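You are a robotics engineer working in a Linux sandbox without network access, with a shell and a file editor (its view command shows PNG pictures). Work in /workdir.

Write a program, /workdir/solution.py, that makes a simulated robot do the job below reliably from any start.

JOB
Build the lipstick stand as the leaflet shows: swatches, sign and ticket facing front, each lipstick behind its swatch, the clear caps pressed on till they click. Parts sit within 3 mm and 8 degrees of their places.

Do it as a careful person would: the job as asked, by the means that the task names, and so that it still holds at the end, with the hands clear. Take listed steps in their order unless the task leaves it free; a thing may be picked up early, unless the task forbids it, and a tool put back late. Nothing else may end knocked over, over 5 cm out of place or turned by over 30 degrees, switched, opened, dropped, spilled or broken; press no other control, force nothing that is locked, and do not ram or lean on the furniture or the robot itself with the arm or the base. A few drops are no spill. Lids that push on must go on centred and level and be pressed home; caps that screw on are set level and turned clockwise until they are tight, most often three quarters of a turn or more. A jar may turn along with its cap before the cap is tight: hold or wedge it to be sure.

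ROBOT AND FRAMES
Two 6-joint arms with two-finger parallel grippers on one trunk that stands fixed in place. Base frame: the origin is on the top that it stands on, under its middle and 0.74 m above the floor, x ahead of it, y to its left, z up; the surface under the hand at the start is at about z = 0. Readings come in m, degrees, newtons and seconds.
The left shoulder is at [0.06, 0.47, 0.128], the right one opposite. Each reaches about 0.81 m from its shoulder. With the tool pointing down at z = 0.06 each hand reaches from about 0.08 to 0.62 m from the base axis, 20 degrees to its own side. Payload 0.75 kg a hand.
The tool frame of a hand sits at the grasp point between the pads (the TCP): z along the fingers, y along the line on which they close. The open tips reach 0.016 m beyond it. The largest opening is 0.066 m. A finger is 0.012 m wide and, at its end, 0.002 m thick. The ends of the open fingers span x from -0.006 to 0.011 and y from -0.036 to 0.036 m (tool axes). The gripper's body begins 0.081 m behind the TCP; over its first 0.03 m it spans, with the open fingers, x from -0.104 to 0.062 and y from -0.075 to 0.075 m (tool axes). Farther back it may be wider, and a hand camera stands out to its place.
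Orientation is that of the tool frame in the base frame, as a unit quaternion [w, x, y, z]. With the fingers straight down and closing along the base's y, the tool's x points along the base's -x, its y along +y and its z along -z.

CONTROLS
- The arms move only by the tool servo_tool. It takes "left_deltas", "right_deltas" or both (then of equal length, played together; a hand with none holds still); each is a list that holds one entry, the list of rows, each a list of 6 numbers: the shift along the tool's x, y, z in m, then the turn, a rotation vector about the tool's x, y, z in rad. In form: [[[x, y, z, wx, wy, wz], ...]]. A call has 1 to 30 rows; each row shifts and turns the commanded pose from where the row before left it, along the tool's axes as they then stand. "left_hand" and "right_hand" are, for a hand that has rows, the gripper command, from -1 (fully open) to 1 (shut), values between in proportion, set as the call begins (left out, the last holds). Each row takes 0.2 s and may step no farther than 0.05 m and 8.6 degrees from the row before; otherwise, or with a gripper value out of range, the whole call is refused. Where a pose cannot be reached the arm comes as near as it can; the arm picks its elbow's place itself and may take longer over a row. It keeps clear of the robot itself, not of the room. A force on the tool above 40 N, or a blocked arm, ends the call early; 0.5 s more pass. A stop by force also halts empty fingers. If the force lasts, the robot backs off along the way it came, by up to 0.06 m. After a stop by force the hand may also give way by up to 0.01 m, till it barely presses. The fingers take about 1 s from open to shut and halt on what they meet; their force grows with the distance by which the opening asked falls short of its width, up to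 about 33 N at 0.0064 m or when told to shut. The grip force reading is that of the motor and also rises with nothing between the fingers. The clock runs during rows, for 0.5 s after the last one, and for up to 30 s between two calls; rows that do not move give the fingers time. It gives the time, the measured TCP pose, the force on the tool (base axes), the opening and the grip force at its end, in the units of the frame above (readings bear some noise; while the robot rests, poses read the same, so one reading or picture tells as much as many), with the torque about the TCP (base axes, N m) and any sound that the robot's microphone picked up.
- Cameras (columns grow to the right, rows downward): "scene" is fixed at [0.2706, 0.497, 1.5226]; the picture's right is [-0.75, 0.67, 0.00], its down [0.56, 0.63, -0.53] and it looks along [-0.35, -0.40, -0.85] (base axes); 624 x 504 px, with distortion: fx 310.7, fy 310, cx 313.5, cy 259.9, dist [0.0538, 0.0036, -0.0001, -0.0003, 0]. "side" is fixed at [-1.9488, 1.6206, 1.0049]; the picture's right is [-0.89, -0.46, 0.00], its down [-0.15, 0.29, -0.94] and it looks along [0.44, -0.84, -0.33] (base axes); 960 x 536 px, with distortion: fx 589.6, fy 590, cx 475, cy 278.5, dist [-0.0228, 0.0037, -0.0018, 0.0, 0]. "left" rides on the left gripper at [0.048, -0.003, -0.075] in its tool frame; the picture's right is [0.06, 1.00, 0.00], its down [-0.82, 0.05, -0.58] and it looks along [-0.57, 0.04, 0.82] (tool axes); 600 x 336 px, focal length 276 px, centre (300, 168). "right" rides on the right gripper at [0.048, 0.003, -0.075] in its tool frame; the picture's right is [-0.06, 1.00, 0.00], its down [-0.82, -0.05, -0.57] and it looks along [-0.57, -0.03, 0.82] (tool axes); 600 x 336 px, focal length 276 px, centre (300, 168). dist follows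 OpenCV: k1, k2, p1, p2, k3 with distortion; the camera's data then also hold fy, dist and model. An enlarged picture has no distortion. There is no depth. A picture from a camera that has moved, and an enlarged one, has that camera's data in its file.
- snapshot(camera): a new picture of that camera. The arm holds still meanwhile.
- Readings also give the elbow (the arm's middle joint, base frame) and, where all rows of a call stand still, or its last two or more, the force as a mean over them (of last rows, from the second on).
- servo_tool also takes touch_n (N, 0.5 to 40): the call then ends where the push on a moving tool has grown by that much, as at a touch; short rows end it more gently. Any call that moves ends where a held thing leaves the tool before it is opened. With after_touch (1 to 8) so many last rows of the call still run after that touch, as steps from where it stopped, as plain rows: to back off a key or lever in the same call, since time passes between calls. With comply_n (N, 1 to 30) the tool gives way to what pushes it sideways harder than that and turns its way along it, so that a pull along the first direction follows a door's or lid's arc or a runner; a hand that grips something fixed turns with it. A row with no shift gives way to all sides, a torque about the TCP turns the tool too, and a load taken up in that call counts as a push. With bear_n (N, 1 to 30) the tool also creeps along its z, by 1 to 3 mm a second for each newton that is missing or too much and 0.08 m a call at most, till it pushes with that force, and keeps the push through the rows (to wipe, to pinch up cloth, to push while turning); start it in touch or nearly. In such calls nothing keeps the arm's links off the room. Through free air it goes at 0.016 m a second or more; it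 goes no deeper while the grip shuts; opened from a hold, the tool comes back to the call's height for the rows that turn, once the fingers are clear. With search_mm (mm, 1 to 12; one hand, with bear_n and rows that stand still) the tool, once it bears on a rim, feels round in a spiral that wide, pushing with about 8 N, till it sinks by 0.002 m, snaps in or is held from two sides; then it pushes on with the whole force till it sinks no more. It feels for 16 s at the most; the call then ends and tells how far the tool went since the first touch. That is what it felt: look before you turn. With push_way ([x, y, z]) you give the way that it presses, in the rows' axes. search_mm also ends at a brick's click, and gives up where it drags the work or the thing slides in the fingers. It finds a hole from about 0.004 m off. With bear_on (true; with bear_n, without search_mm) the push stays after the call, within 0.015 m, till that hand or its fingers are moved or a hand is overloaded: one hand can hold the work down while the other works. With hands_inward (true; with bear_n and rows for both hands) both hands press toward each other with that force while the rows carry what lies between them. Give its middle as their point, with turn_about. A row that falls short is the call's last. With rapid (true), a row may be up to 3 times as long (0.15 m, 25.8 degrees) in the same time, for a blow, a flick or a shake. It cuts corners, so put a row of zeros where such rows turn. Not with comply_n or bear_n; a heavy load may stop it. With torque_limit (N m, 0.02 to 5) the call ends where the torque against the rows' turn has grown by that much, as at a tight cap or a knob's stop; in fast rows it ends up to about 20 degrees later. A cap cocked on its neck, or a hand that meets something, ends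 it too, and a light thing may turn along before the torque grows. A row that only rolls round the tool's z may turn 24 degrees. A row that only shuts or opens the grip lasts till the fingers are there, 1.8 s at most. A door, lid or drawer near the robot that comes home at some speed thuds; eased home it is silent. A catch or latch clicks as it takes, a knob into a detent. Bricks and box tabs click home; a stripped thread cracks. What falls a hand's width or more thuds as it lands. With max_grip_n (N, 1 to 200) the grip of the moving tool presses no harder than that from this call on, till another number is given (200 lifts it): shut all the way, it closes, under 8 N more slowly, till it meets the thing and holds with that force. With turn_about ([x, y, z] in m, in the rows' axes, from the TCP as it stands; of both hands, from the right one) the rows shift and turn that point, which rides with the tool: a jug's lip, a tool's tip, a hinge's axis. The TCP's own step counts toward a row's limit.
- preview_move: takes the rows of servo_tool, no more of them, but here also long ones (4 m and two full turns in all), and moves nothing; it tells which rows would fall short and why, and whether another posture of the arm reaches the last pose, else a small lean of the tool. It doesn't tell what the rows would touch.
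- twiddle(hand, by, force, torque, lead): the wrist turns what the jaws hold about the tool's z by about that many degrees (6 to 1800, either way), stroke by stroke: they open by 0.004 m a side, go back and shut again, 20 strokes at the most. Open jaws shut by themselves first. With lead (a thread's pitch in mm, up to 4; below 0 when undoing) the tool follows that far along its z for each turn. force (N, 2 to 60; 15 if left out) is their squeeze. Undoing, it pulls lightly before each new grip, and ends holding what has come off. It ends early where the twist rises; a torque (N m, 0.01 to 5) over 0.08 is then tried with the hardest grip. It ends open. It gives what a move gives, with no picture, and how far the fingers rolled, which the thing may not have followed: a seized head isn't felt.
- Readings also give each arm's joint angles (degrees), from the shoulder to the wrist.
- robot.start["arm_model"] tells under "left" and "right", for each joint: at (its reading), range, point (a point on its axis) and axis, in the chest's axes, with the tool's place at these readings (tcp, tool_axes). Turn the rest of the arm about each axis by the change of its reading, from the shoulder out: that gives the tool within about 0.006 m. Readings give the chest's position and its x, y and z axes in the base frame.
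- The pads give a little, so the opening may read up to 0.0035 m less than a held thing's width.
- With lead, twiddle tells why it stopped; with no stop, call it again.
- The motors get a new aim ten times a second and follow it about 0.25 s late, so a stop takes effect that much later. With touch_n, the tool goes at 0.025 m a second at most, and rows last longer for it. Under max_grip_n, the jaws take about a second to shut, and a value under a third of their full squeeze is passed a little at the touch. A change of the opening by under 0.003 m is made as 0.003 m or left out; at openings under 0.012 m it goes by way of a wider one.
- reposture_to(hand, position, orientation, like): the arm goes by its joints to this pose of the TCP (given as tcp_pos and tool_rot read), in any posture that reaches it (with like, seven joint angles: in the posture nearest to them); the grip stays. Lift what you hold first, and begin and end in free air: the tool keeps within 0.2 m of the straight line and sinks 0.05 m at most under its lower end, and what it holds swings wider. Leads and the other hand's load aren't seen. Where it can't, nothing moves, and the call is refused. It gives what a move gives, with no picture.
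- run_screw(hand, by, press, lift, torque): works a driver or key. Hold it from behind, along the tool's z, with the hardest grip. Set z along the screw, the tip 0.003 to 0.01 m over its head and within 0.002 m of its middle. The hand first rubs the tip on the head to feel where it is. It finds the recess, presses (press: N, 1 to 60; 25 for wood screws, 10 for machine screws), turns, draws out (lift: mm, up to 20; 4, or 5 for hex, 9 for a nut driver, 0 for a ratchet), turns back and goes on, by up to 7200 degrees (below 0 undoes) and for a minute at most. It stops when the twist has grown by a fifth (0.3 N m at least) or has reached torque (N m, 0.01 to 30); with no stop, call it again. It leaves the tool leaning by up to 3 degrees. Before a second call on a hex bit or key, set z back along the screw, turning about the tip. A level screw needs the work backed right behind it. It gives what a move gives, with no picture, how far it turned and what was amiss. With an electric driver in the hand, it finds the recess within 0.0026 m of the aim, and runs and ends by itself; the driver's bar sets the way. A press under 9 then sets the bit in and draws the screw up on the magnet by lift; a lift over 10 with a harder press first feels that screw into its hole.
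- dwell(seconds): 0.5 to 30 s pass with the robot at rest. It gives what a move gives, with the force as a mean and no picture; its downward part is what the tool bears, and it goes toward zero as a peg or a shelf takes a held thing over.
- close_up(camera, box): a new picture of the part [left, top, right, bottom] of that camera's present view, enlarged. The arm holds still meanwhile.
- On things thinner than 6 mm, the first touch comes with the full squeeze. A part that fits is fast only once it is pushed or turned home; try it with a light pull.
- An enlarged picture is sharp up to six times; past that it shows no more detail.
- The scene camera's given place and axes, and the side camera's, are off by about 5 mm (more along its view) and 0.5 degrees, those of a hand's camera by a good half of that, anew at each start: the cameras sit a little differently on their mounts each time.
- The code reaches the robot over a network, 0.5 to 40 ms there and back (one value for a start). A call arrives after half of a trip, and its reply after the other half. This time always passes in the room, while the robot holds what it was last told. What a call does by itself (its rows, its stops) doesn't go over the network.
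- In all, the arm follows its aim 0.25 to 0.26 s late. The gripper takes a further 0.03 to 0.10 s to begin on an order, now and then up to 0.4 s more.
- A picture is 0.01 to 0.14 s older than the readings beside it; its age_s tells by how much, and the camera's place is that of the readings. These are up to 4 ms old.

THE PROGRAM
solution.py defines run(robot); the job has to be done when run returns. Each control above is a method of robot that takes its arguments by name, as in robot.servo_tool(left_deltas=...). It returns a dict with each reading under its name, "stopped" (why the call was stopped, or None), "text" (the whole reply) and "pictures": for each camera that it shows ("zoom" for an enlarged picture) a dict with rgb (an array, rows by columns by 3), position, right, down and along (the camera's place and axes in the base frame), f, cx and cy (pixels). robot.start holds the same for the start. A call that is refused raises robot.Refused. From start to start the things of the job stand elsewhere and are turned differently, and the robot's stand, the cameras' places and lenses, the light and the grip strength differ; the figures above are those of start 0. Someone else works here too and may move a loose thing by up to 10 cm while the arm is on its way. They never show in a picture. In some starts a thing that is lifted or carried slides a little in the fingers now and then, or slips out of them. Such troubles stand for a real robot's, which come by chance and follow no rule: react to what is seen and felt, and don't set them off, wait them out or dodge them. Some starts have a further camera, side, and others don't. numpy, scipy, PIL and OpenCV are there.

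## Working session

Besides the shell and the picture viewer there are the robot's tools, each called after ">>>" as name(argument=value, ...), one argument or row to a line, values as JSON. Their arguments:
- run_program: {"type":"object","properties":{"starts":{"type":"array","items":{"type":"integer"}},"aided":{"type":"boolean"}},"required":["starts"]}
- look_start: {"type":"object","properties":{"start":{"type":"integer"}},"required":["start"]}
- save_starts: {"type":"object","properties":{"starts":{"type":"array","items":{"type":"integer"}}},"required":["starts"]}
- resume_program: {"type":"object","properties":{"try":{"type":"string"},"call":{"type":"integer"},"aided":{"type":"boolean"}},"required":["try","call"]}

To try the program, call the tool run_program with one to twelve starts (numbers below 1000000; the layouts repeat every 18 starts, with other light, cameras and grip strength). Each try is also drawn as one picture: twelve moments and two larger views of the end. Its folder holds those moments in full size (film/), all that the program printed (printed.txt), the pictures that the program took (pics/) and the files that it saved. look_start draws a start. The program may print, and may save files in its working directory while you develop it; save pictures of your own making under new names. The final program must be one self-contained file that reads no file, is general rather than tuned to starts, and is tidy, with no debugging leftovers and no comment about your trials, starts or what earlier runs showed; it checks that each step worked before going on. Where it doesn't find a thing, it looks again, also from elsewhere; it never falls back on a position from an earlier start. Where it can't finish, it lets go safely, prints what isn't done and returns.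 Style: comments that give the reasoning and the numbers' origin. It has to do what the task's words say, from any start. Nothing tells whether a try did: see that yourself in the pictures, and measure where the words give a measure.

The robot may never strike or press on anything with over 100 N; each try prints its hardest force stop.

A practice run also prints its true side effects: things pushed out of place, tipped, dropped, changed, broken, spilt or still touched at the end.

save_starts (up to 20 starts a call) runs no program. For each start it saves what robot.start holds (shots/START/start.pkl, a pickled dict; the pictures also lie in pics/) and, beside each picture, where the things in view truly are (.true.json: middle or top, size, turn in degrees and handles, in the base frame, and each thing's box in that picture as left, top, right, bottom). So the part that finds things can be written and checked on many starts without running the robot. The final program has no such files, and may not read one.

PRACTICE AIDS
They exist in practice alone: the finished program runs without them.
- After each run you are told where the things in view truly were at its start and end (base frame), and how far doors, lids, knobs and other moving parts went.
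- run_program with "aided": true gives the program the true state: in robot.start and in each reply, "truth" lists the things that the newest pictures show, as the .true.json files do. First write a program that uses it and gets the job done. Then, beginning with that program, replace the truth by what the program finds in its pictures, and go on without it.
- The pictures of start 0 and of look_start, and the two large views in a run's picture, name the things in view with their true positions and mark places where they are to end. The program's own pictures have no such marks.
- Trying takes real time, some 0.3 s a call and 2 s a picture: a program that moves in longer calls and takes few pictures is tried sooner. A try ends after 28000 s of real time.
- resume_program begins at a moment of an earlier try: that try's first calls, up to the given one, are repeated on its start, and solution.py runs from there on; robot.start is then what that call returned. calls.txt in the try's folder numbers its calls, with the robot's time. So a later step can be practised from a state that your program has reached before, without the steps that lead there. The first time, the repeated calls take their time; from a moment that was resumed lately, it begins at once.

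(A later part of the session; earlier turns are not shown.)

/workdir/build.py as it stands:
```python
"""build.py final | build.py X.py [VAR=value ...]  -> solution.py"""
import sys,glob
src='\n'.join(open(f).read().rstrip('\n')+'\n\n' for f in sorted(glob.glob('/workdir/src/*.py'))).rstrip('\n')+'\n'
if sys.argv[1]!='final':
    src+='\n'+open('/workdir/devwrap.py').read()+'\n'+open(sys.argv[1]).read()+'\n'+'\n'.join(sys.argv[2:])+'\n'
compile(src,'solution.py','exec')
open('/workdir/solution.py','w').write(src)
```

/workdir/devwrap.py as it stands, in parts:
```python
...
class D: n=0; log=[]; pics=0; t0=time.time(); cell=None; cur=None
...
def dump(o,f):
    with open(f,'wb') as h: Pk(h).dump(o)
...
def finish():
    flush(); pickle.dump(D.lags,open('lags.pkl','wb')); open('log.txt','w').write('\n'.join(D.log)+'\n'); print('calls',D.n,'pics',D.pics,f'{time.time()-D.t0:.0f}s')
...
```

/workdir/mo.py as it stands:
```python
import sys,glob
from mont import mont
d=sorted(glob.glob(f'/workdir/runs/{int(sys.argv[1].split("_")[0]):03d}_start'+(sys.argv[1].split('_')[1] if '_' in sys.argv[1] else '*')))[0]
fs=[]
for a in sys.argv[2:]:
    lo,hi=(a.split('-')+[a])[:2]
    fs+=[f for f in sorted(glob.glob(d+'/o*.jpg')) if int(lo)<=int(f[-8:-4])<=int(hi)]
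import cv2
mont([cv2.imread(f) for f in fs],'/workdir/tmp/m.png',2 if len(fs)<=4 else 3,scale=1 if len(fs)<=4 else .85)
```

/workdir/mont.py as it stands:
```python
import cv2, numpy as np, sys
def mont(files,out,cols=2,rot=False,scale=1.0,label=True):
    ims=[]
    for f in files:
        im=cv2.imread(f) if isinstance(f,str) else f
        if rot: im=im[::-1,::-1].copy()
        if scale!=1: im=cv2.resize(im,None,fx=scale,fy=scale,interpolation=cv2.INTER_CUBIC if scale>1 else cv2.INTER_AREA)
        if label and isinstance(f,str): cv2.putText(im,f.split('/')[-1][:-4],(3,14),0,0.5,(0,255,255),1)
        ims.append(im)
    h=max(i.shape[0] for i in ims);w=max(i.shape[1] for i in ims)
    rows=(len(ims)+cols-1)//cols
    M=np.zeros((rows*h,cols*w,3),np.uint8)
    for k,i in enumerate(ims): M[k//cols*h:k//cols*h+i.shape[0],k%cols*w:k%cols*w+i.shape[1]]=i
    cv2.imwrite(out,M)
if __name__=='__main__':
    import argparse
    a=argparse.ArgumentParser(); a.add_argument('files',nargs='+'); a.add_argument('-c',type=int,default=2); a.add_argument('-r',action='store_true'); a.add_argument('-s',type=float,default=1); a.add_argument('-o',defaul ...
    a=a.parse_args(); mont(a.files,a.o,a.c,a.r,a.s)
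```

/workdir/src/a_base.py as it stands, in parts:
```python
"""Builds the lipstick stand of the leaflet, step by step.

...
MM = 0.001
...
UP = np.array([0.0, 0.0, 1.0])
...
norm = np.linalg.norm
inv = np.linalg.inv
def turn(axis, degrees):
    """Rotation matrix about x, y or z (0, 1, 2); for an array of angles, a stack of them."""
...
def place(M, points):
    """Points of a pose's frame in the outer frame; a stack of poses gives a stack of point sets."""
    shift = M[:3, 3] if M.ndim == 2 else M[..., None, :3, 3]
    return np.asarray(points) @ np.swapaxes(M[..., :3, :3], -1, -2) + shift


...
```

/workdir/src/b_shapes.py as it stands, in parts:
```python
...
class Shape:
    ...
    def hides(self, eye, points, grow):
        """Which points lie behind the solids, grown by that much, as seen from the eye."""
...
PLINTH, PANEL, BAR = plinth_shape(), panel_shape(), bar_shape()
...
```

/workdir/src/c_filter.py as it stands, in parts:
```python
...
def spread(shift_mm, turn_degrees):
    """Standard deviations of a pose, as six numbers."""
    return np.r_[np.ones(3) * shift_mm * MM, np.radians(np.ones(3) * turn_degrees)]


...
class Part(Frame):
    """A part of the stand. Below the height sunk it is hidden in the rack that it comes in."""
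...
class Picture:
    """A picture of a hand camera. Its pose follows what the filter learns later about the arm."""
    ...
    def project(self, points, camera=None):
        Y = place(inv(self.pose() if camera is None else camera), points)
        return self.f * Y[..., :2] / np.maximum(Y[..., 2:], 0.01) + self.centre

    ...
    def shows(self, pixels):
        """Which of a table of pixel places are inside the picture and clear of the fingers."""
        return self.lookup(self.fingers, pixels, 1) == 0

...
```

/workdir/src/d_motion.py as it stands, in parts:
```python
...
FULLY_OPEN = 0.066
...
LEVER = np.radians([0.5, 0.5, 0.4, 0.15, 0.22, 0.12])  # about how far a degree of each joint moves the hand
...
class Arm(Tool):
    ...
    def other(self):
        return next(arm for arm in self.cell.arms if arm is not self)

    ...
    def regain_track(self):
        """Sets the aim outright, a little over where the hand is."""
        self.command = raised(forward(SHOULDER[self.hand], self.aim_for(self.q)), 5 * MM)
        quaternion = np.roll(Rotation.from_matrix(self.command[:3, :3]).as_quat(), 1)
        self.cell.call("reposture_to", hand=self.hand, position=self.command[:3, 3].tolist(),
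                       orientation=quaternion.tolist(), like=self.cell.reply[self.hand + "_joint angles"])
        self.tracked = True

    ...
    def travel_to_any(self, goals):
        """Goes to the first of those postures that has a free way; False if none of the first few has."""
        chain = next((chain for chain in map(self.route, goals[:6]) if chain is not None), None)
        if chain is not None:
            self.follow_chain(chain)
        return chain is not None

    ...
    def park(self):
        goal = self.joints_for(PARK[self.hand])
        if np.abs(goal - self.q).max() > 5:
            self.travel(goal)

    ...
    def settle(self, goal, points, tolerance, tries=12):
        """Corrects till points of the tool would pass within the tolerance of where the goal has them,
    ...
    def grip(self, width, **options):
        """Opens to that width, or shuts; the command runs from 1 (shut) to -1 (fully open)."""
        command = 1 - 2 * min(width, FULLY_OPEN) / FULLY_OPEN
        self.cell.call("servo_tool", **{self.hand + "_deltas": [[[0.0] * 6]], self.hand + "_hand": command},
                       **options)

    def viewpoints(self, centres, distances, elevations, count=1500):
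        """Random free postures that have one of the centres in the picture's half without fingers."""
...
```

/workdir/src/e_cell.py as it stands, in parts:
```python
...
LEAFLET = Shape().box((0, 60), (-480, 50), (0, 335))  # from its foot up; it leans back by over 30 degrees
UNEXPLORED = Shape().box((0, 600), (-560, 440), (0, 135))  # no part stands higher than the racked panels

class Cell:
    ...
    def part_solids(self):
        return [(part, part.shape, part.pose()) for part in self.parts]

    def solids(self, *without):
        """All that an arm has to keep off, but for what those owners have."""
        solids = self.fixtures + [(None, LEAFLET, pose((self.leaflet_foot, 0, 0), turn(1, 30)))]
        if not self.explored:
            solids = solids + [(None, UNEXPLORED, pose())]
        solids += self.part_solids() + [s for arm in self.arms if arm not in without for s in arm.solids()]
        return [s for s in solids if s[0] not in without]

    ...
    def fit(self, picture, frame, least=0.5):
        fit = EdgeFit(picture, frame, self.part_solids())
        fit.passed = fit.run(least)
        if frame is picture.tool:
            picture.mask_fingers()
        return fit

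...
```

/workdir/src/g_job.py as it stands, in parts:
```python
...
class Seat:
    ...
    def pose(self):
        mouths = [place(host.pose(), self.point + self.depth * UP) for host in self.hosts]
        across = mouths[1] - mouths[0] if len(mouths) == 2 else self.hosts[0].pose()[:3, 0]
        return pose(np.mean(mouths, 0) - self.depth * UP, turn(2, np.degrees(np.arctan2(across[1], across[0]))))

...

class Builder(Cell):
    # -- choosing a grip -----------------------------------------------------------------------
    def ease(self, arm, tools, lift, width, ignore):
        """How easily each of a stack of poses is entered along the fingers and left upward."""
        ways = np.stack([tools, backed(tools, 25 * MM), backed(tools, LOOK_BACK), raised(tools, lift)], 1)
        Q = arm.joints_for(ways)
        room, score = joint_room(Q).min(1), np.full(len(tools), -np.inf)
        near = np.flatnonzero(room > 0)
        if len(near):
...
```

```bash
cd /workdir && sed -n '/STEP 2/,$p' runs/018_start0/log.txt | cut -c1-170 | sed 's/stepped side //; s/lipstick stand //; s/  */ /g'
```

```text
[99 156s] STEP 2 pale swatch bar
[99 156s] choose pale swatch bar right toolz [ 0. 0. -1.] toolx [ 1. -0. 0.] w=38 spin 0 t=0.1
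[100 158s] grip right 56.0 -> 55.5 0.0
[101 163s] follow_chain right 20 dq [-0.19 0.26 -0.29 0.06 0.36 -0.15] mm [ 0.82 -0.46 -0.15] F [1.2, 0.2, 3.1] w=55.5
[102 163s] track right f=349 pale swatch bar True 0.78 n=240 z=1.0 [ 0.29 -0.66 -0.28 -0.09 -0.02 0.01]
[103 164s] slide right 4 dq [-0.02 0.12 -0.21 0.04 0.37 0.09] mm [-0.09 -0.05 0.2 ] F [0.4, -0.5, 4.3] w=55.5
[103 164s] settle right 0 calls [-0.21 -0.2 0.06 -0.22 -0.11 0.24]
[104 164s] track right f=276 pale swatch bar True 0.74 n=250 z=0.4 [ 0.04 -0.04 -0.11 -0.02 0.02 0. ]
[105 166s] slide right 5 dq [-0.05 0.25 -0.13 -0.1 0.16 -0.05] mm [ 0.28 -0.5 -0.87] F [0.5, 0.1, 2.9] w=55.5
[105 166s] settle right 0 calls [ 0.22 -0.56 -0.96 0.23 -0.6 -0.82]
[106 168s] grip right 0.0 -> 37.2 32.6
[107 170s] slide right 6 dq [-0. -0.26 0.41 0. -0.37 -0.12] mm [-0.74 -0.71 -0.31] F [0.9, 0.7, -6.2] w=37.2
[108 171s] grip left 66.0 -> 66.0 0.2
[109 176s] follow_chain left 21 dq [-0.02 -0.38 0.49 -0.07 -0.3 0.02] mm [-1.28 -0.23 -0.96] F [6.0, -0.2, 2.4] w=66.0
[109 176s] route right True t=2.1 [29.78 13.98 34.48 72.63]
[110 184s] follow_chain right 28 dq [ 0.27 -0.04 0.59 -0.18 -0.35 0.31] mm [-2.11 -0.47 -2.71] F [0.7, 0.4, 1.4] w=37.2
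[111 185s] slide right 1 dq [-0.02 -0.18 0.42 -0.18 -0.38 0.01] mm [ 0.61 -0.62 -0.56] F [0.7, 0.3, 1.8] w=37.2
[112 185s] track right f=276 panel0 True 1.00 n=31 z=0.7 [ 0.38 0.26 -0.45 -0.04 -0.02 -0.03]
[112 185s] track right f=276 panel1 False 0.00 n=0 z=0.0 [-0. 0. 0. -0. -0. 0.]
[112 185s] track right f=276 pale swatch bar True 0.70 n=243 z=0.5 [-0.36 -0.06 -0.15 0.02 0.23 0.01]
[112 185s] best_views 0 doubt 1.23 t=0.2
[113 187s] slide right 4 dq [-0.05 0.1 -0.09 -0.03 0.16 0.02] mm [ 0.39 -0.46 -0.43] F [-3.9, -10.8, -1.6] w=37.2
[120 192s] settle right 7 calls [-0.02 -0.13 -1.48 0.06 -0.12 -0.98]
[121 194s] enter right 3 dq [ 0.01 0.12 -0.15 -0.09 -0.04 0.03] mm [ 0.42 0.52 -0.39] F [-2.1, -5.2, -0.9] w=37.2
[121 194s] enter True [-0. -0.]
[122 195s] slide right 5 dq [-0. -0.15 -0.01 0.09 -0.01 -0.07] mm [-0.16 0.37 1.5 ] F [0.8, 0.9, 4.0] w=37.2
[123 196s] press 3 dq [ 0. 0.01 0.01 0. -0.02 -0. ] mm [ 0. 0. -0.1] F [-1.5, -2.9, 8.4] w=37.2
[123 196s] seat error pale swatch bar 0.48 0.67 0.2
[124 196s] track right f=276 panel0 False 0.00 n=8 z=0.0 [-0. -0. -0. -0. -0. 0.]
[124 196s] track right f=276 panel1 False 0.00 n=0 z=0.0 [-0. 0. -0. -0. -0. 0.]
[124 196s] track right f=276 pale swatch bar True 0.69 n=245 z=0.4 [-0.06 -0. -0.08 0. 0.08 0. ]
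[124 196s] seat error pale swatch bar 0.09 0.52 0.3
[126 198s] grip right 48.0 -> 48.4 0.0
[127 200s] slide right 7 dq [-0.02 -0.78 0.9 -0.03 -0.6 0. ] mm [-0.18 -1.08 2.5 ] F [2.0, 2.8, -5.3] w=48.4
[128 200s] track right f=335 panel0 True 0.94 n=51 z=0.6 [-0.22 -0.01 0.29 0.04 0.01 0.03]
[128 200s] track right f=335 panel1 False 0.00 n=0 z=0.0 [-0. -0. 0. 0. 0. 0.]
[128 200s] track right f=335 pale swatch bar True 0.70 n=243 z=1.0 [ 0.3 0.22 -0.71 -0.03 0.06 0.12]
[128 200s] seat error pale swatch bar 0.43 0.99 0.3
[128 200s] done [0.43 0.99 0.27]
[128 200s] STEP 3 dark swatch bar
[128 200s] choose dark swatch bar right toolz [-0.17 0. -0.98] toolx [ 0.98 -0. -0.17] w=38 spin 0 t=0.1
[129 202s] grip right 56.0 -> 56.4 0.1
[130 208s] follow_chain right 25 dq [-0.06 -0.04 -0.34 -0.41 0.27 0.41] mm [ 1.64 -0.9 1.78] F [1.0, 1.0, 2.4] w=56.4
[131 208s] track right f=373 dark swatch bar True 0.75 n=247 z=0.3 [ 0.12 -0.09 -0.21 -0.03 0. 0.01]
[132 210s] slide right 4 dq [ 0.15 -0.15 -0.11 -0.35 0.25 0.25] mm [-0.24 0.08 1.39] F [1.5, -0.2, 3.7] w=56.4
[133 210s] settle right 1 calls [-0.19 0.25 -0.54 -0.19 0.09 -0.38]
[134 210s] track right f=276 dark swatch bar True 0.73 n=255 z=0.6 [-0.14 -0.12 -0.01 -0.01 0.01 -0.01]
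[135 212s] slide right 5 dq [-0.16 0.14 -0.5 0.33 0.62 -0.36] mm [0.85 0.47 1.24] F [0.3, 1.2, 3.2] w=56.4
[139 215s] settle right 4 calls [-0.06 -0.03 -0.57 -0.06 0.08 -0.55]
[140 216s] grip right 0.0 -> 37.2 32.9
[141 218s] slide right 6 dq [0.05 0.15 0. 0. 0.09 0.09] mm [-0.68 0.09 -1.13] F [1.1, 0.8, -6.6] w=37.2
[141 218s] route right True t=2.4 [ 32.75 13.98 33.58 112.55]
[142 226s] follow_chain right 24 dq [-0.11 -0.09 0.57 0.48 -0.2 -0.17] mm [-1.13 -0.99 -2.18] F [-0.4, 0.9, 1.4] w=37.2
[143 227s] slide right 1 dq [-0.06 0.04 -0.05 0.35 0.22 -0.42] mm [-0.8 -0.23 -0.11] F [0.7, 0.6, 1.5] w=37.2
[144 227s] track right f=276 panel0 True 0.87 n=45 z=0.8 [ 0.31 0.51 -0.12 -0.01 -0.01 -0.05]
[144 227s] track right f=276 panel1 False 0.00 n=0 z=0.0 [ 0. 0. -0. 0. 0. -0.]
[144 227s] track right f=276 dark swatch bar True 0.73 n=244 z=1.2 [-0.38 0.52 -0.44 0.04 -0.71 -0.34]
[144 227s] best_views 2 doubt 1.30 t=0.2
[144 227s] route left True t=7.4 [ 50. 31.04 252.92 180.04]
[146 246s] follow_chain left 47 dq [ 0.13 0.37 -0.23 -0.28 0.26 0.05] mm [ 0.42 0.05 -2.77] F [-1.0, -1.1, 2.0] w=66.0
[147 246s] track left f=826 panel1 True 0.98 n=100 z=2.9 [-1.53 0.78 -0.27 0.13 -0.72 0.25]
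[147 246s] track left f=826 dark swatch bar True 0.67 n=147 z=1.6 [ 1.57 0.06 -1.62 -0.81 2.01 1.03]
[147 246s] best_views 95 doubt 1.51 t=0.7
[147 246s] route left True t=2.6 [ 30.91 22.22 177.78 221.56]
[149 258s] follow_chain left 31 dq [ 0.21 -0.55 0.6 0.32 -0.28 -0.14] mm [0.71 3.08 0.5 ] F [7.1, -7.5, 3.3] w=66.0
[150 258s] track left f=798 panel0 True 0.92 n=138 z=1.7 [ 0.66 0.92 0.77 0.17 -0.01 0.14]
[150 258s] track left f=798 dark swatch bar True 0.89 n=144 z=1.4 [ 1.24 -1.41 -6.73 -1.24 -0.05 -1.29]
[150 258s] best_views 0 doubt 1.28 t=0.3
[151 263s] follow_chain left 18 dq [ 0.15 0.28 -0.24 0.13 0.09 0.2 ] mm [1.14 0.97 0.05] F [6.0, -0.4, 2.6] w=66.0
[152 264s] slide right 4 dq [ 0.13 -0.14 0.36 -0.24 -0.32 0.19] mm [-0.49 -0.03 -0.57] F [-6.5, -11.9, -3.9] w=37.2
[155 267s] settle right 3 calls [ 0.4 -0.18 -0.75 -0.05 -0.22 -0.38]
[156 268s] enter right 3 dq [ 0.06 0.03 -0.08 -0.05 -0.21 0.04] mm [0.13 1.07 0.25] F [-2.1, -5.9, -0.9] w=37.2
[156 268s] enter True [0. 0.]
[157 270s] slide right 5 dq [ 0.07 -0.64 -0.66 -0.03 0.16 0.15] mm [0.44 2.23 9.94] F [4.5, 11.5, 5.3] w=37.2
[158 271s] press 3 dq [-0.04 -0.17 0.31 0.1 -0.28 -0. ] mm [-0.01 -0.11 -0.01] F [-1.7, -1.6, 5.8] w=37.2
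[158 271s] seat error dark swatch bar 2.77 10.51 1.3
[159 271s] track right f=276 panel0 True 0.95 n=37 z=0.9 [ 0.14 -0.16 -0.83 -0.13 0.52 -0.57]
[159 271s] track right f=276 panel1 False 0.00 n=0 z=0.0 [ 0. 0. -0. 0. 0. 0.]
[159 271s] track right f=276 dark swatch bar True 0.77 n=226 z=1.7 [-4.76 1.53 6.72 1.72 -1.39 0.76]
[159 271s] seat error dark swatch bar 8.08 16.54 2.4
[161 273s] grip right 48.0 -> 48.4 0.0
[162 275s] slide right 7 dq [-0.06 -0.05 -0.39 -0.1 -0.01 0.12] mm [1.39 0.55 2.71] F [1.6, 2.8, -4.1] w=48.4
[163 275s] track right f=276 panel0 True 0.99 n=86 z=1.9 [-0.75 -0.35 -0.21 -0.48 -0.89 1.46]
[163 275s] track right f=276 panel1 False 0.00 n=0 z=0.0 [ 0. -0. 0. -0. 0. 0.]
[163 275s] track right f=276 dark swatch bar True 0.71 n=240 z=2.5 [ 1.18 -0.18 -1.08 -0.85 -1.37 -0.32]
[163 275s] seat error dark swatch bar 6.56 19.49 2.2
[163 275s] done [ 6.56 19.49 2.2 ]
[163 275s] STEP 4 header sign
[163 275s] choose header sign left toolz [ 0.26 0. -0.97] toolx [-0.97 0. -0.26] w=3 spin 0 t=0.1
[164 276s] grip left 21.0 -> 20.5 0.1
[165 281s] follow_chain left 13 dq [-0.22 -0.11 -0.22 0.1 -0.1 -0.3 ] mm [ 0.69 -1.46 1.84] F [-6.0, 2.4, -0.9] w=20.5
[166 281s] track left f=364 header sign True 1.00 n=74 z=2.0 [-1.59 -0.71 -1.05 -0.15 0.24 0.03]
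[167 282s] slide left 4 dq [ 0.1 -0.1 0.62 -0.24 -0.39 0.44] mm [-1.63 0.75 -2.21] F [1.2, -0.2, 3.7] w=20.5
[170 285s] settle left 3 calls [-1.01 0.69 -0.76 -1.01 0.72 -0.78]
[171 285s] track left f=276 header sign True 0.98 n=51 z=0.6 [ 0.04 -0.08 0.08 0.06 -0.03 -0. ]
[172 287s] slide left 5 dq [ 0.02 0.12 -0.44 0.07 0.52 -0.17] mm [ 0.65 -0.16 1.28] F [1.5, 0.1, 3.3] w=20.5
[173 287s] settle left 1 calls [-0.1 -0.14 0.42 -0.1 -0.13 0.42]
[174 288s] grip left 0.0 -> 1.9 32.9
[175 290s] slide left 6 dq [-0.16 -0.1 0.02 0.09 -0.08 0.11] mm [-0.28 -0.76 0.52] F [1.6, -0.2, -5.1] w=1.9
[176 291s] grip right 66.0 -> 66.0 0.0
[177 297s] follow_chain right 26 dq [ 0.03 -0.01 -0.46 -0.11 0.04 -0.14] mm [ 0.99 -0.17 2.42] F [5.9, 1.7, 2.1] w=66.0
[178 303s] follow_chain left 22 dq [-0.03 -0.13 0.29 -0.24 -0.01 0.04] mm [-1.39 0.17 -0.43] F [-6.8, 10.7, -5.5] w=1.9
[179 304s] slide left 2 dq [-0.05 -0.2 0.36 0.06 -0.17 -0.12] mm [-0.59 0.47 -0.25] F [9.2, -12.6, 4.5] w=1.9
[180 304s] track left f=276 panel0 False 0.00 n=0 z=0.0 [-0. 0. -0. 0. 0. -0.]
[180 304s] track left f=276 panel1 False 0.00 n=0 z=0.0 [-0. -0. 0. -0. 0. -0.]
[180 304s] track left f=276 header sign True 0.97 n=30 z=0.6 [ 0.37 -0.46 -0.04 0.11 -0.27 0.21]
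[180 304s] best_views 25 doubt 2.90 t=0.3
[180 304s] route right True t=3.8 [ 42.84 29.08 276.16 159.91]
[182 318s] follow_chain right 44 dq [ 0.14 -0.15 0.44 0.01 -0.32 0.21] mm [-1.51 0.8 -0.75] F [-0.7, -14.2, -1.2] w=66.0
[183 318s] track right f=459 panel0 True 1.00 n=51 z=2.5 [ 0.71 0.39 0.98 0.27 1.16 -0.58]
[183 318s] track right f=459 header sign True 0.90 n=20 z=0.9 [-0.88 0.82 0.8 0.51 0.22 0.05]
[183 318s] best_views 110 doubt 2.21 t=0.6
[183 318s] route right False t=4.1 [ 30.59 45.3 158.61 263.22]
[183 318s] route right False t=4.7 [ 30.59 31.87 158.61 204.32]
[183 318s] route right True t=4.7 [ 30.59 50. 158.61 242.49]
[186 346s] follow_chain right 42 dq [ 0. -0.26 0.39 0.03 -0.36 0.14] mm [-0.37 -0.18 -0.03] F [7.5, 7.1, 3.7] w=66.0
[187 346s] track right f=728 panel1 True 0.81 n=85 z=1.7 [-0.83 1.07 0.98 0.14 0.02 -0. ]
[187 346s] track right f=728 header sign True 0.97 n=35 z=0.5 [-0.06 -1.05 0.14 -0.6 0.05 -0.01]
[187 346s] best_views 28 doubt 0.85 t=0.4
[187 346s] route right True t=1.6 [ 50. 34.82 242.01 183.12]
[188 354s] follow_chain right 27 dq [ 0.06 0.32 -0.25 0.16 0.11 -0.15] mm [-0.59 1.08 -1.64] F [-0.8, 0.3, 3.0] w=66.0
[189 354s] track right f=751 panel0 True 1.00 n=50 z=0.8 [ 0.31 0.4 -0.31 0.01 0.1 0.21]
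[189 354s] track right f=751 header sign True 0.90 n=20 z=0.6 [ 0.05 0.18 0.13 0.09 -0.03 -0.03]
[189 354s] best_views 16 doubt 0.77 t=0.3
[190 359s] follow_chain right 20 dq [-0.02 0.03 0. -0.31 0.04 0.15] mm [ 1.04 -0.39 0.16] F [-0.4, -12.6, -6.0] w=66.0
[191 359s] track right f=778 panel0 True 1.00 n=49 z=0.9 [0.2 0.35 0.17 0.03 0.11 0.01]
[191 359s] track right f=778 header sign True 0.88 n=25 z=0.6 [ 0.03 0.19 0.1 0.09 -0.05 -0.01]
[191 359s] route right True t=2.2 [ 28.33 43. 239.55 274. ]
[193 372s] follow_chain right 43 dq [-0.19 -0.07 -0.14 0.2 0.07 -0.18] mm [-0.1 -0.24 1.04] F [5.8, 1.0, 2.8] w=66.0
[194 373s] slide left 2 dq [ 0.01 -0.03 0.49 -0.02 -0.47 -0.03] mm [ 0.13 -0.15 -2.28] F [1.5, -0.5, 3.5] w=1.9
[195 374s] settle left 1 calls [ 0.32 -0.33 -0.58 0.09 -0.35 -0.78]
[196 375s] enter left 3 dq [-0.1 -0.19 0.22 0.19 -0.3 -0.12] mm [-0.14 -0.2 0.52] F [-0.1, 1.1, 1.3] w=1.9
[196 375s] enter True [ 0. -0.]
[197 378s] slide left 8 dq [-0.13 -1.11 -0.06 -0.07 -0.12 -0. ] mm [-1.58 -0.02 10.56] F [5.8, -10.6, 8.2] w=1.9
[198 379s] press 3 dq [ 0.06 -0. 0.04 -0.13 -0.05 0.07] mm [-0.03 -0.12 -0.1 ] F [2.5, -4.0, 9.0] w=1.9
[198 379s] seat error header sign 1.95 11.20 1.3
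[199 379s] track left f=276 panel0 False 0.00 n=0 z=0.0 [ 0. -0. 0. -0. -0. -0.]
[199 379s] track left f=276 panel1 False 0.00 n=0 z=0.0 [ 0. 0. 0. -0. 0. 0.]
[199 379s] track left f=276 header sign True 0.90 n=31 z=0.0 [ 0. -0. -0. 0. -0. 0.]
[199 379s] seat error header sign 2.10 11.31 1.4
[201 380s] grip left 13.0 -> 13.0 0.1
[202 382s] slide left 7 dq [-0.29 -0.41 -0.34 0.1 -0.09 -0.11] mm [-1.82 -1.19 5.67] F [0.7, -1.7, -4.2] w=13.0
[203 382s] track left f=356 panel0 False 0.00 n=0 z=0.0 [ 0. 0. 0. 0. -0. 0.]
[203 382s] track left f=356 panel1 True 1.00 n=51 z=0.5 [ 0.34 0.04 0.32 0.02 -0.02 0.01]
[203 382s] track left f=356 header sign True 0.69 n=48 z=0.3 [ 0. 0.1 -0.01 -0.28 0. 0.12]
[203 382s] seat error header sign 1.93 11.12 1.2
[203 382s] done [ 1.93 11.12 1.2 ]
```

```bash
cd /workdir && python3 mo.py 18_0 135-163
```

```text
(no output)
```

View /workdir/tmp/m.png

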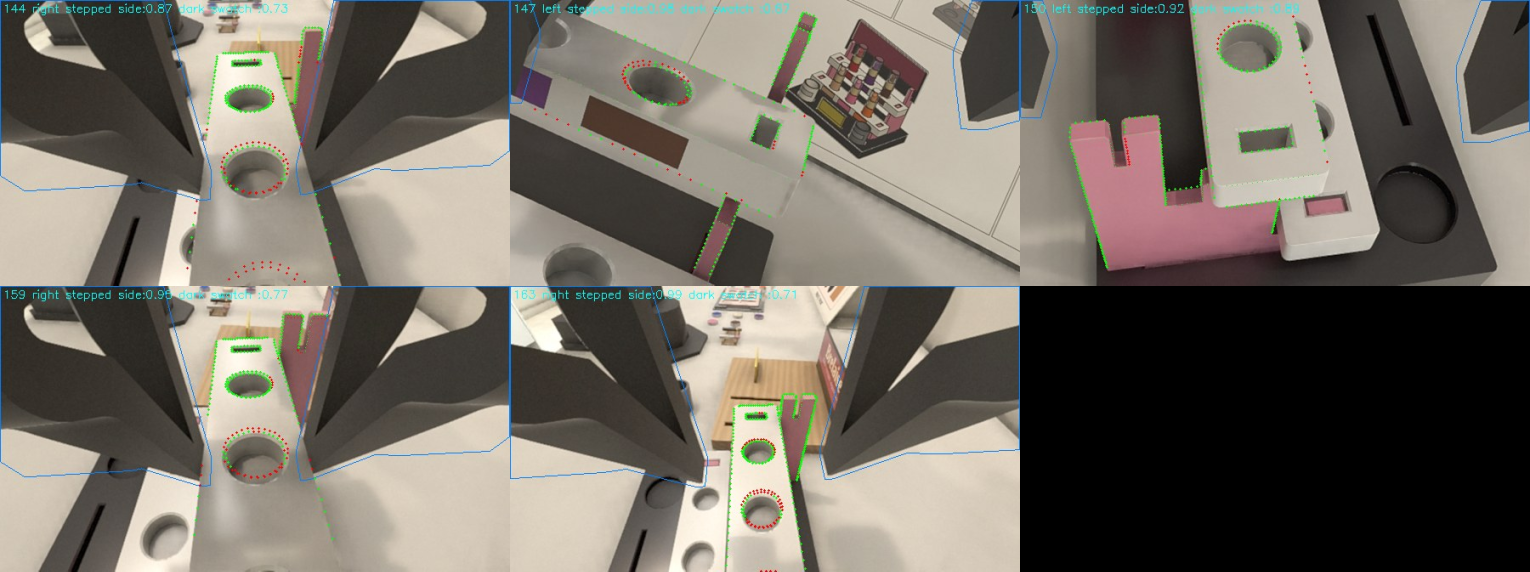

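```bash
cd /workdir && python3 mo.py 18_0 180-203 && ls runs/018_start0/pics | tail -5; ls runs/018_start0/film
```

```text
224_zoom.png
233_left.json
233_left.png
237_zoom.json
237_zoom.png
00_0s.png
01_21s.png
02_43s.png
03_74s.png
04_99s.png
05_119s.png
06_142s.png
07_176s.png
08_208s.png
09_270s.png
10_339s.png
11_383s.png
```

View /workdir/tmp/m.png

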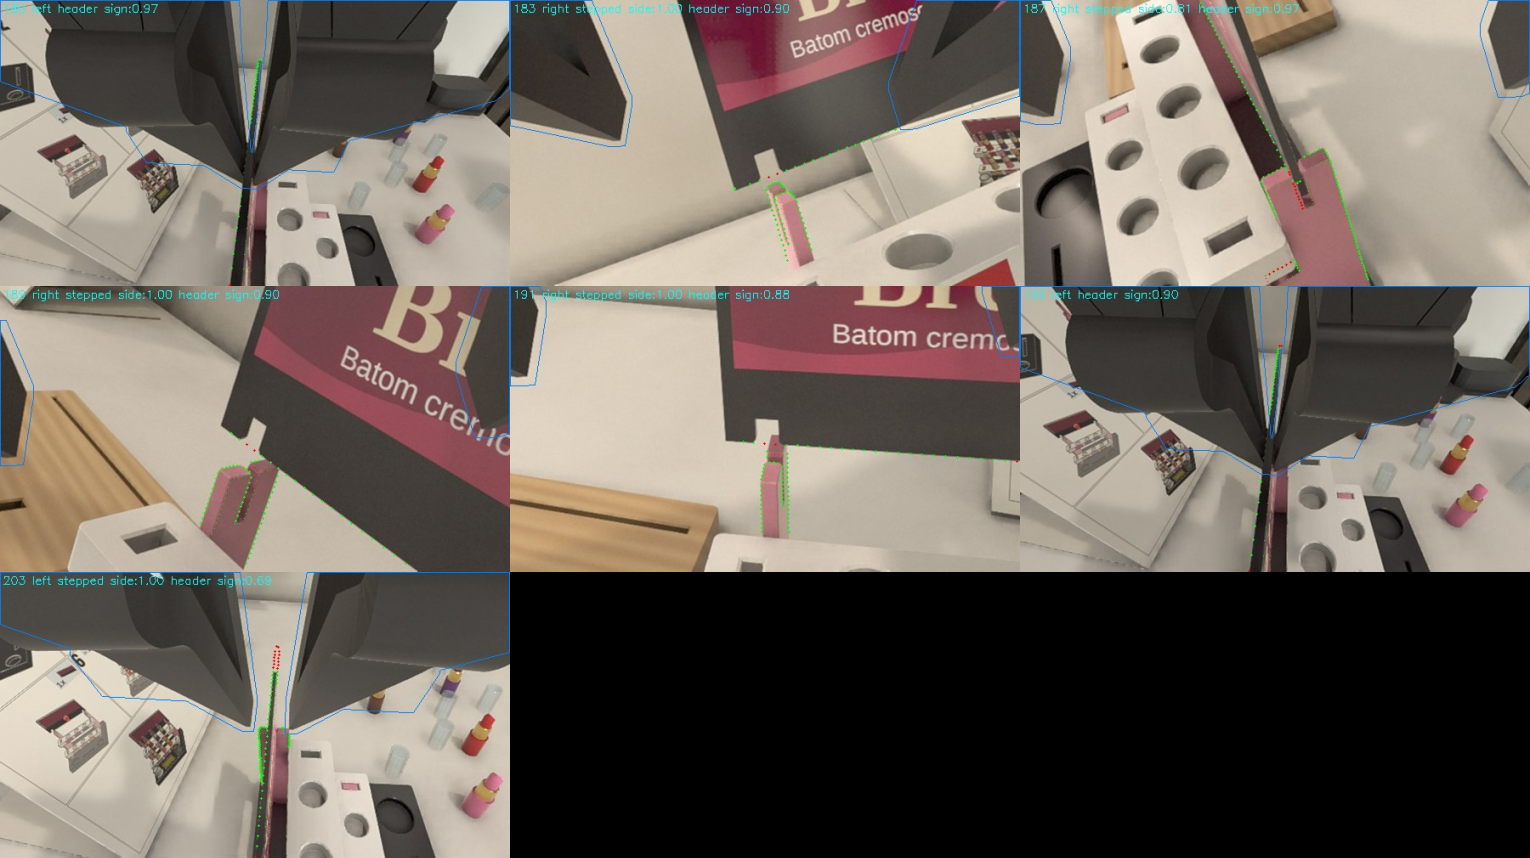

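```bash
cd /workdir && df -h . | tail -1; ls runs/018_start0/pics | grep png | tr '\n' ' '; grep -n "close_up\|snapshot" runs/018_start0/calls.txt | tail -16 | tr '\n' ';'
```

```text
/dev/vda        252G  2.0G   80G   3% /
000_left.png 000_right.png 000_scene.png 000_side.png 009_left.png 010_zoom.png 012_left.png 015_left.png 018_left.png 022_left.png 027_right.png 028_zoom.png 030_right.png 033_right.png 036_right.png 038_right.png 044_zoom.png 048_zoom.png 056_left.png 059_zoom.png 062_zoom.png 076_zoom.png 081_zoom.png 084_zoom.png 087_zoom.png 094_left.png 096_zoom.png 115_zoom.png 119_zoom.png 123_zoom.png 125_right.png 134_right.png 147_right.png 152_zoom.png 156_zoom.png 159_right.png 170_right.png 174_zoom.png 178_zoom.png 188_right.png 192_right.png 195_zoom.png 201_left.png 211_left.png 214_zoom.png 219_zoom.png 221_zoom.png 224_zoom.png 233_left.png 237_zoom.png 131:131 207.9 s close_up;134:134 210.4 s snapshot;144:144 227.1 s snapshot;147:147 245.6 s close_up;150:150 257.7 s close_up;159:159 270.6 s snapshot;163:163 274.8 s snapshot;166:166 280.9 s close_up;171:171 284.8 s snapshot;180:180 303.7 s snapshot;183:183 317.9 s close_up;187:187 345.9 s close_up;189:189 354.0 s close_up;191:191 359.2 s close_up;199:199 378.6 s snapshot;203:203 382.5 s close_up;
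```

```bash
cd /workdir && python3 -c "
import cv2,numpy as np
d='runs/018_start0/pics/'
ims=[cv2.resize(cv2.imread(d+f)[::-1,::-1],None,fx=1.35,fy=1.35,interpolation=cv2.INTER_CUBIC) for f in('174_zoom.png','178_zoom.png','219_zoom.png','224_zoom.png')]
cv2.imwrite('tmp/m.png',np.vstack([np.hstack(ims[:2]),np.hstack(ims[2:])]))"
```

```text
(no output)
```

View /workdir/tmp/m.png

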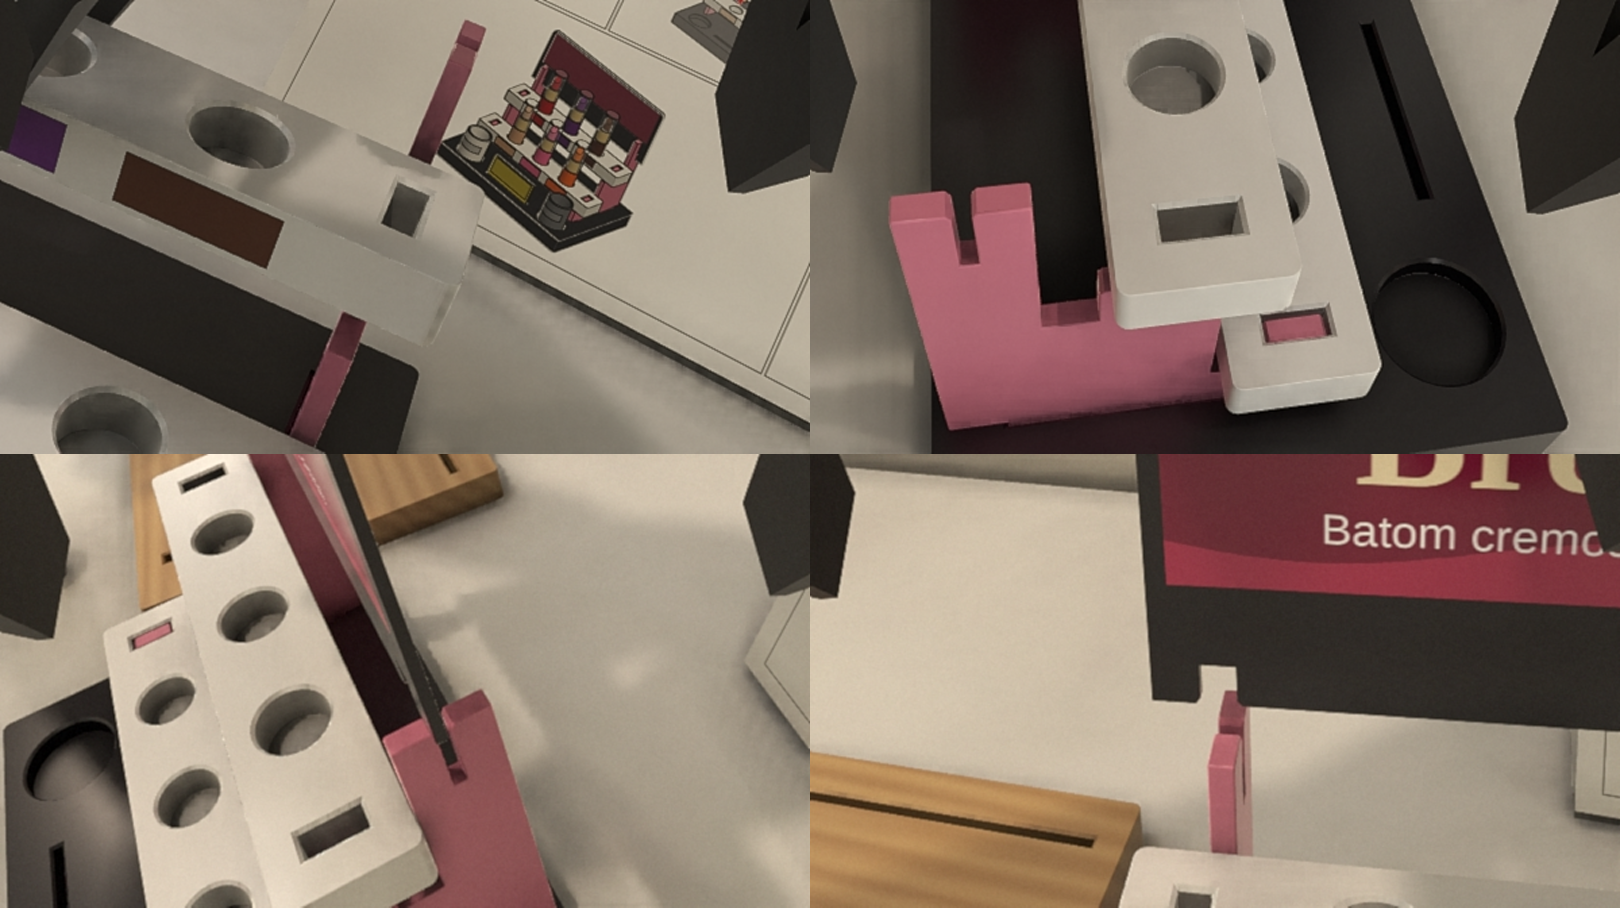

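```bash
cd /workdir
cat > src/f_find.py <<'E'
# ----------------------------------------------------------------------------------------------
# Finding the parts
# ----------------------------------------------------------------------------------------------
WORK_AREA = np.array([(0.0, -0.54), (0.50, 0.38)])  # the table within reach of the hands


def spots(area, pitch):
    """A grid of points on the table, as rows along x by columns along y by 3."""
    return np.stack(np.meshgrid(*(np.arange(*ends, pitch) for ends in area.T), 0, indexing="ij"), -1)[:, :, 0]


class Finder(Cell):
    def coverage(self, arm, Q, points):
        """How well each posture's picture would show each point, from 0 to 1."""
        cameras, wide = arm.pose(Q) @ arm.camera.local, Picture(arm.lens, arm)
        eyes = cameras[:, None, :3, 3]
        seen = wide.shows(wide.project(points, cameras)) & wide.shows(wide.project(points + 45 * MM * UP, cameras))
        for _, shape, M in self.part_solids() + arm.other.solids() + self.fixtures:
            seen &= ~shape.hides(place(inv(M), eyes), place(inv(M), points + 25 * MM * UP), 0)
        return seen * np.clip((0.52 - norm(points - eyes, axis=-1)) / 0.17, 0, 1)  # full up to 0.35 m away

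    def sweep(self, arm, area, times, before=(), most=6):
        """Takes pictures, each from another side, till most of an area has been seen that many times."""
        points = spots(area, 0.03).reshape(-1, 3)
        taken = list(before)
        for _ in range(most):
            Q = arm.viewpoints(points, (0.24, 0.34), (40, 80))
            need = np.maximum(times - sum(self.coverage(p.tool, p.q[None], points)[0] for p in taken), 0)
            if not len(Q) or np.mean(need) < 0.12 * times:
                return
            gain = np.minimum(self.coverage(arm, Q, points), 1) @ (need * np.ones(len(points))) ** 1.5
            eyes = (arm.pose(Q) @ arm.camera.local)[:, :3, 3]
            for picture in taken:
                gain *= 1 - 0.7 * np.exp(-(norm(eyes - picture.pose()[:3, 3], axis=1) / 0.12) ** 2)
            if not arm.travel_to_any(Q[np.argsort(-gain / (1 + 0.4 * norm((Q - arm.q) * LEVER, axis=1)))]):
                return
            taken.append(self.picture(arm))
            yield taken[-1]
E
sed -i 's/class Builder(Cell)/class Builder(Finder)/' src/g_job.py
sed -i 's/(-560, 440), (0, 135))  # no part stands higher than the racked panels/(-560, 440), (0, 150))  # the racked panels stand 128 high/' src/e_cell.py
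cat > x4.py <<'E'
def run(robot):
    D.robot=robot
    try:
        c=Builder(robot); t=[t for t in robot.start['truth'] if 'plinth' in t['name']][0]
        for arm in c.arms: arm.regain_track()
        for arm in c.arms: arm.park()
        for arm in c.arms:
            arm.grip(.024); c.fit(c.picture(arm),arm,.4)
            arm.grip(FULLY_OPEN); c.fit(c.picture(arm),arm,.4)
        pics=[]; MID=np.array([(.17,-.14),(.41,.14)])
        for arm,area in zip(c.arms,(np.array([(.05,.05),(.5,.38)]),np.array([(0.03,-.54),(.48,0)]))):
            for pic in c.sweep(arm,MID,2.5,most=3):
                if not pics:
                    dump((c,pic),'first.pkl')
                    c.plinth=Part(c.filter,'plinth',PLINTH,pose([*t['centre'][:2],0],turn(2,t['yaw'])),spread((5,5,.05),(.02,.02,2))); c.parts.append(c.plinth)
                pics.append(pic); c.fit(pic,c.plinth)
            for pic in c.sweep(arm,area,3,pics):
                pics.append(pic); c.fit(pic,c.plinth)
            arm.park()
        dump((c,pics,D.truth),'survey.pkl')
    except Exception: print(traceback.format_exc()[-900:])
    finish()
E
python3 build.py x4.py; (for i in $(seq 1 40); do sleep 15; top -bn1 | head -14 | tail -12 | cut -c1-90; done > tmp/top.txt 2>&1 &)
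```

```text
(no output)
```

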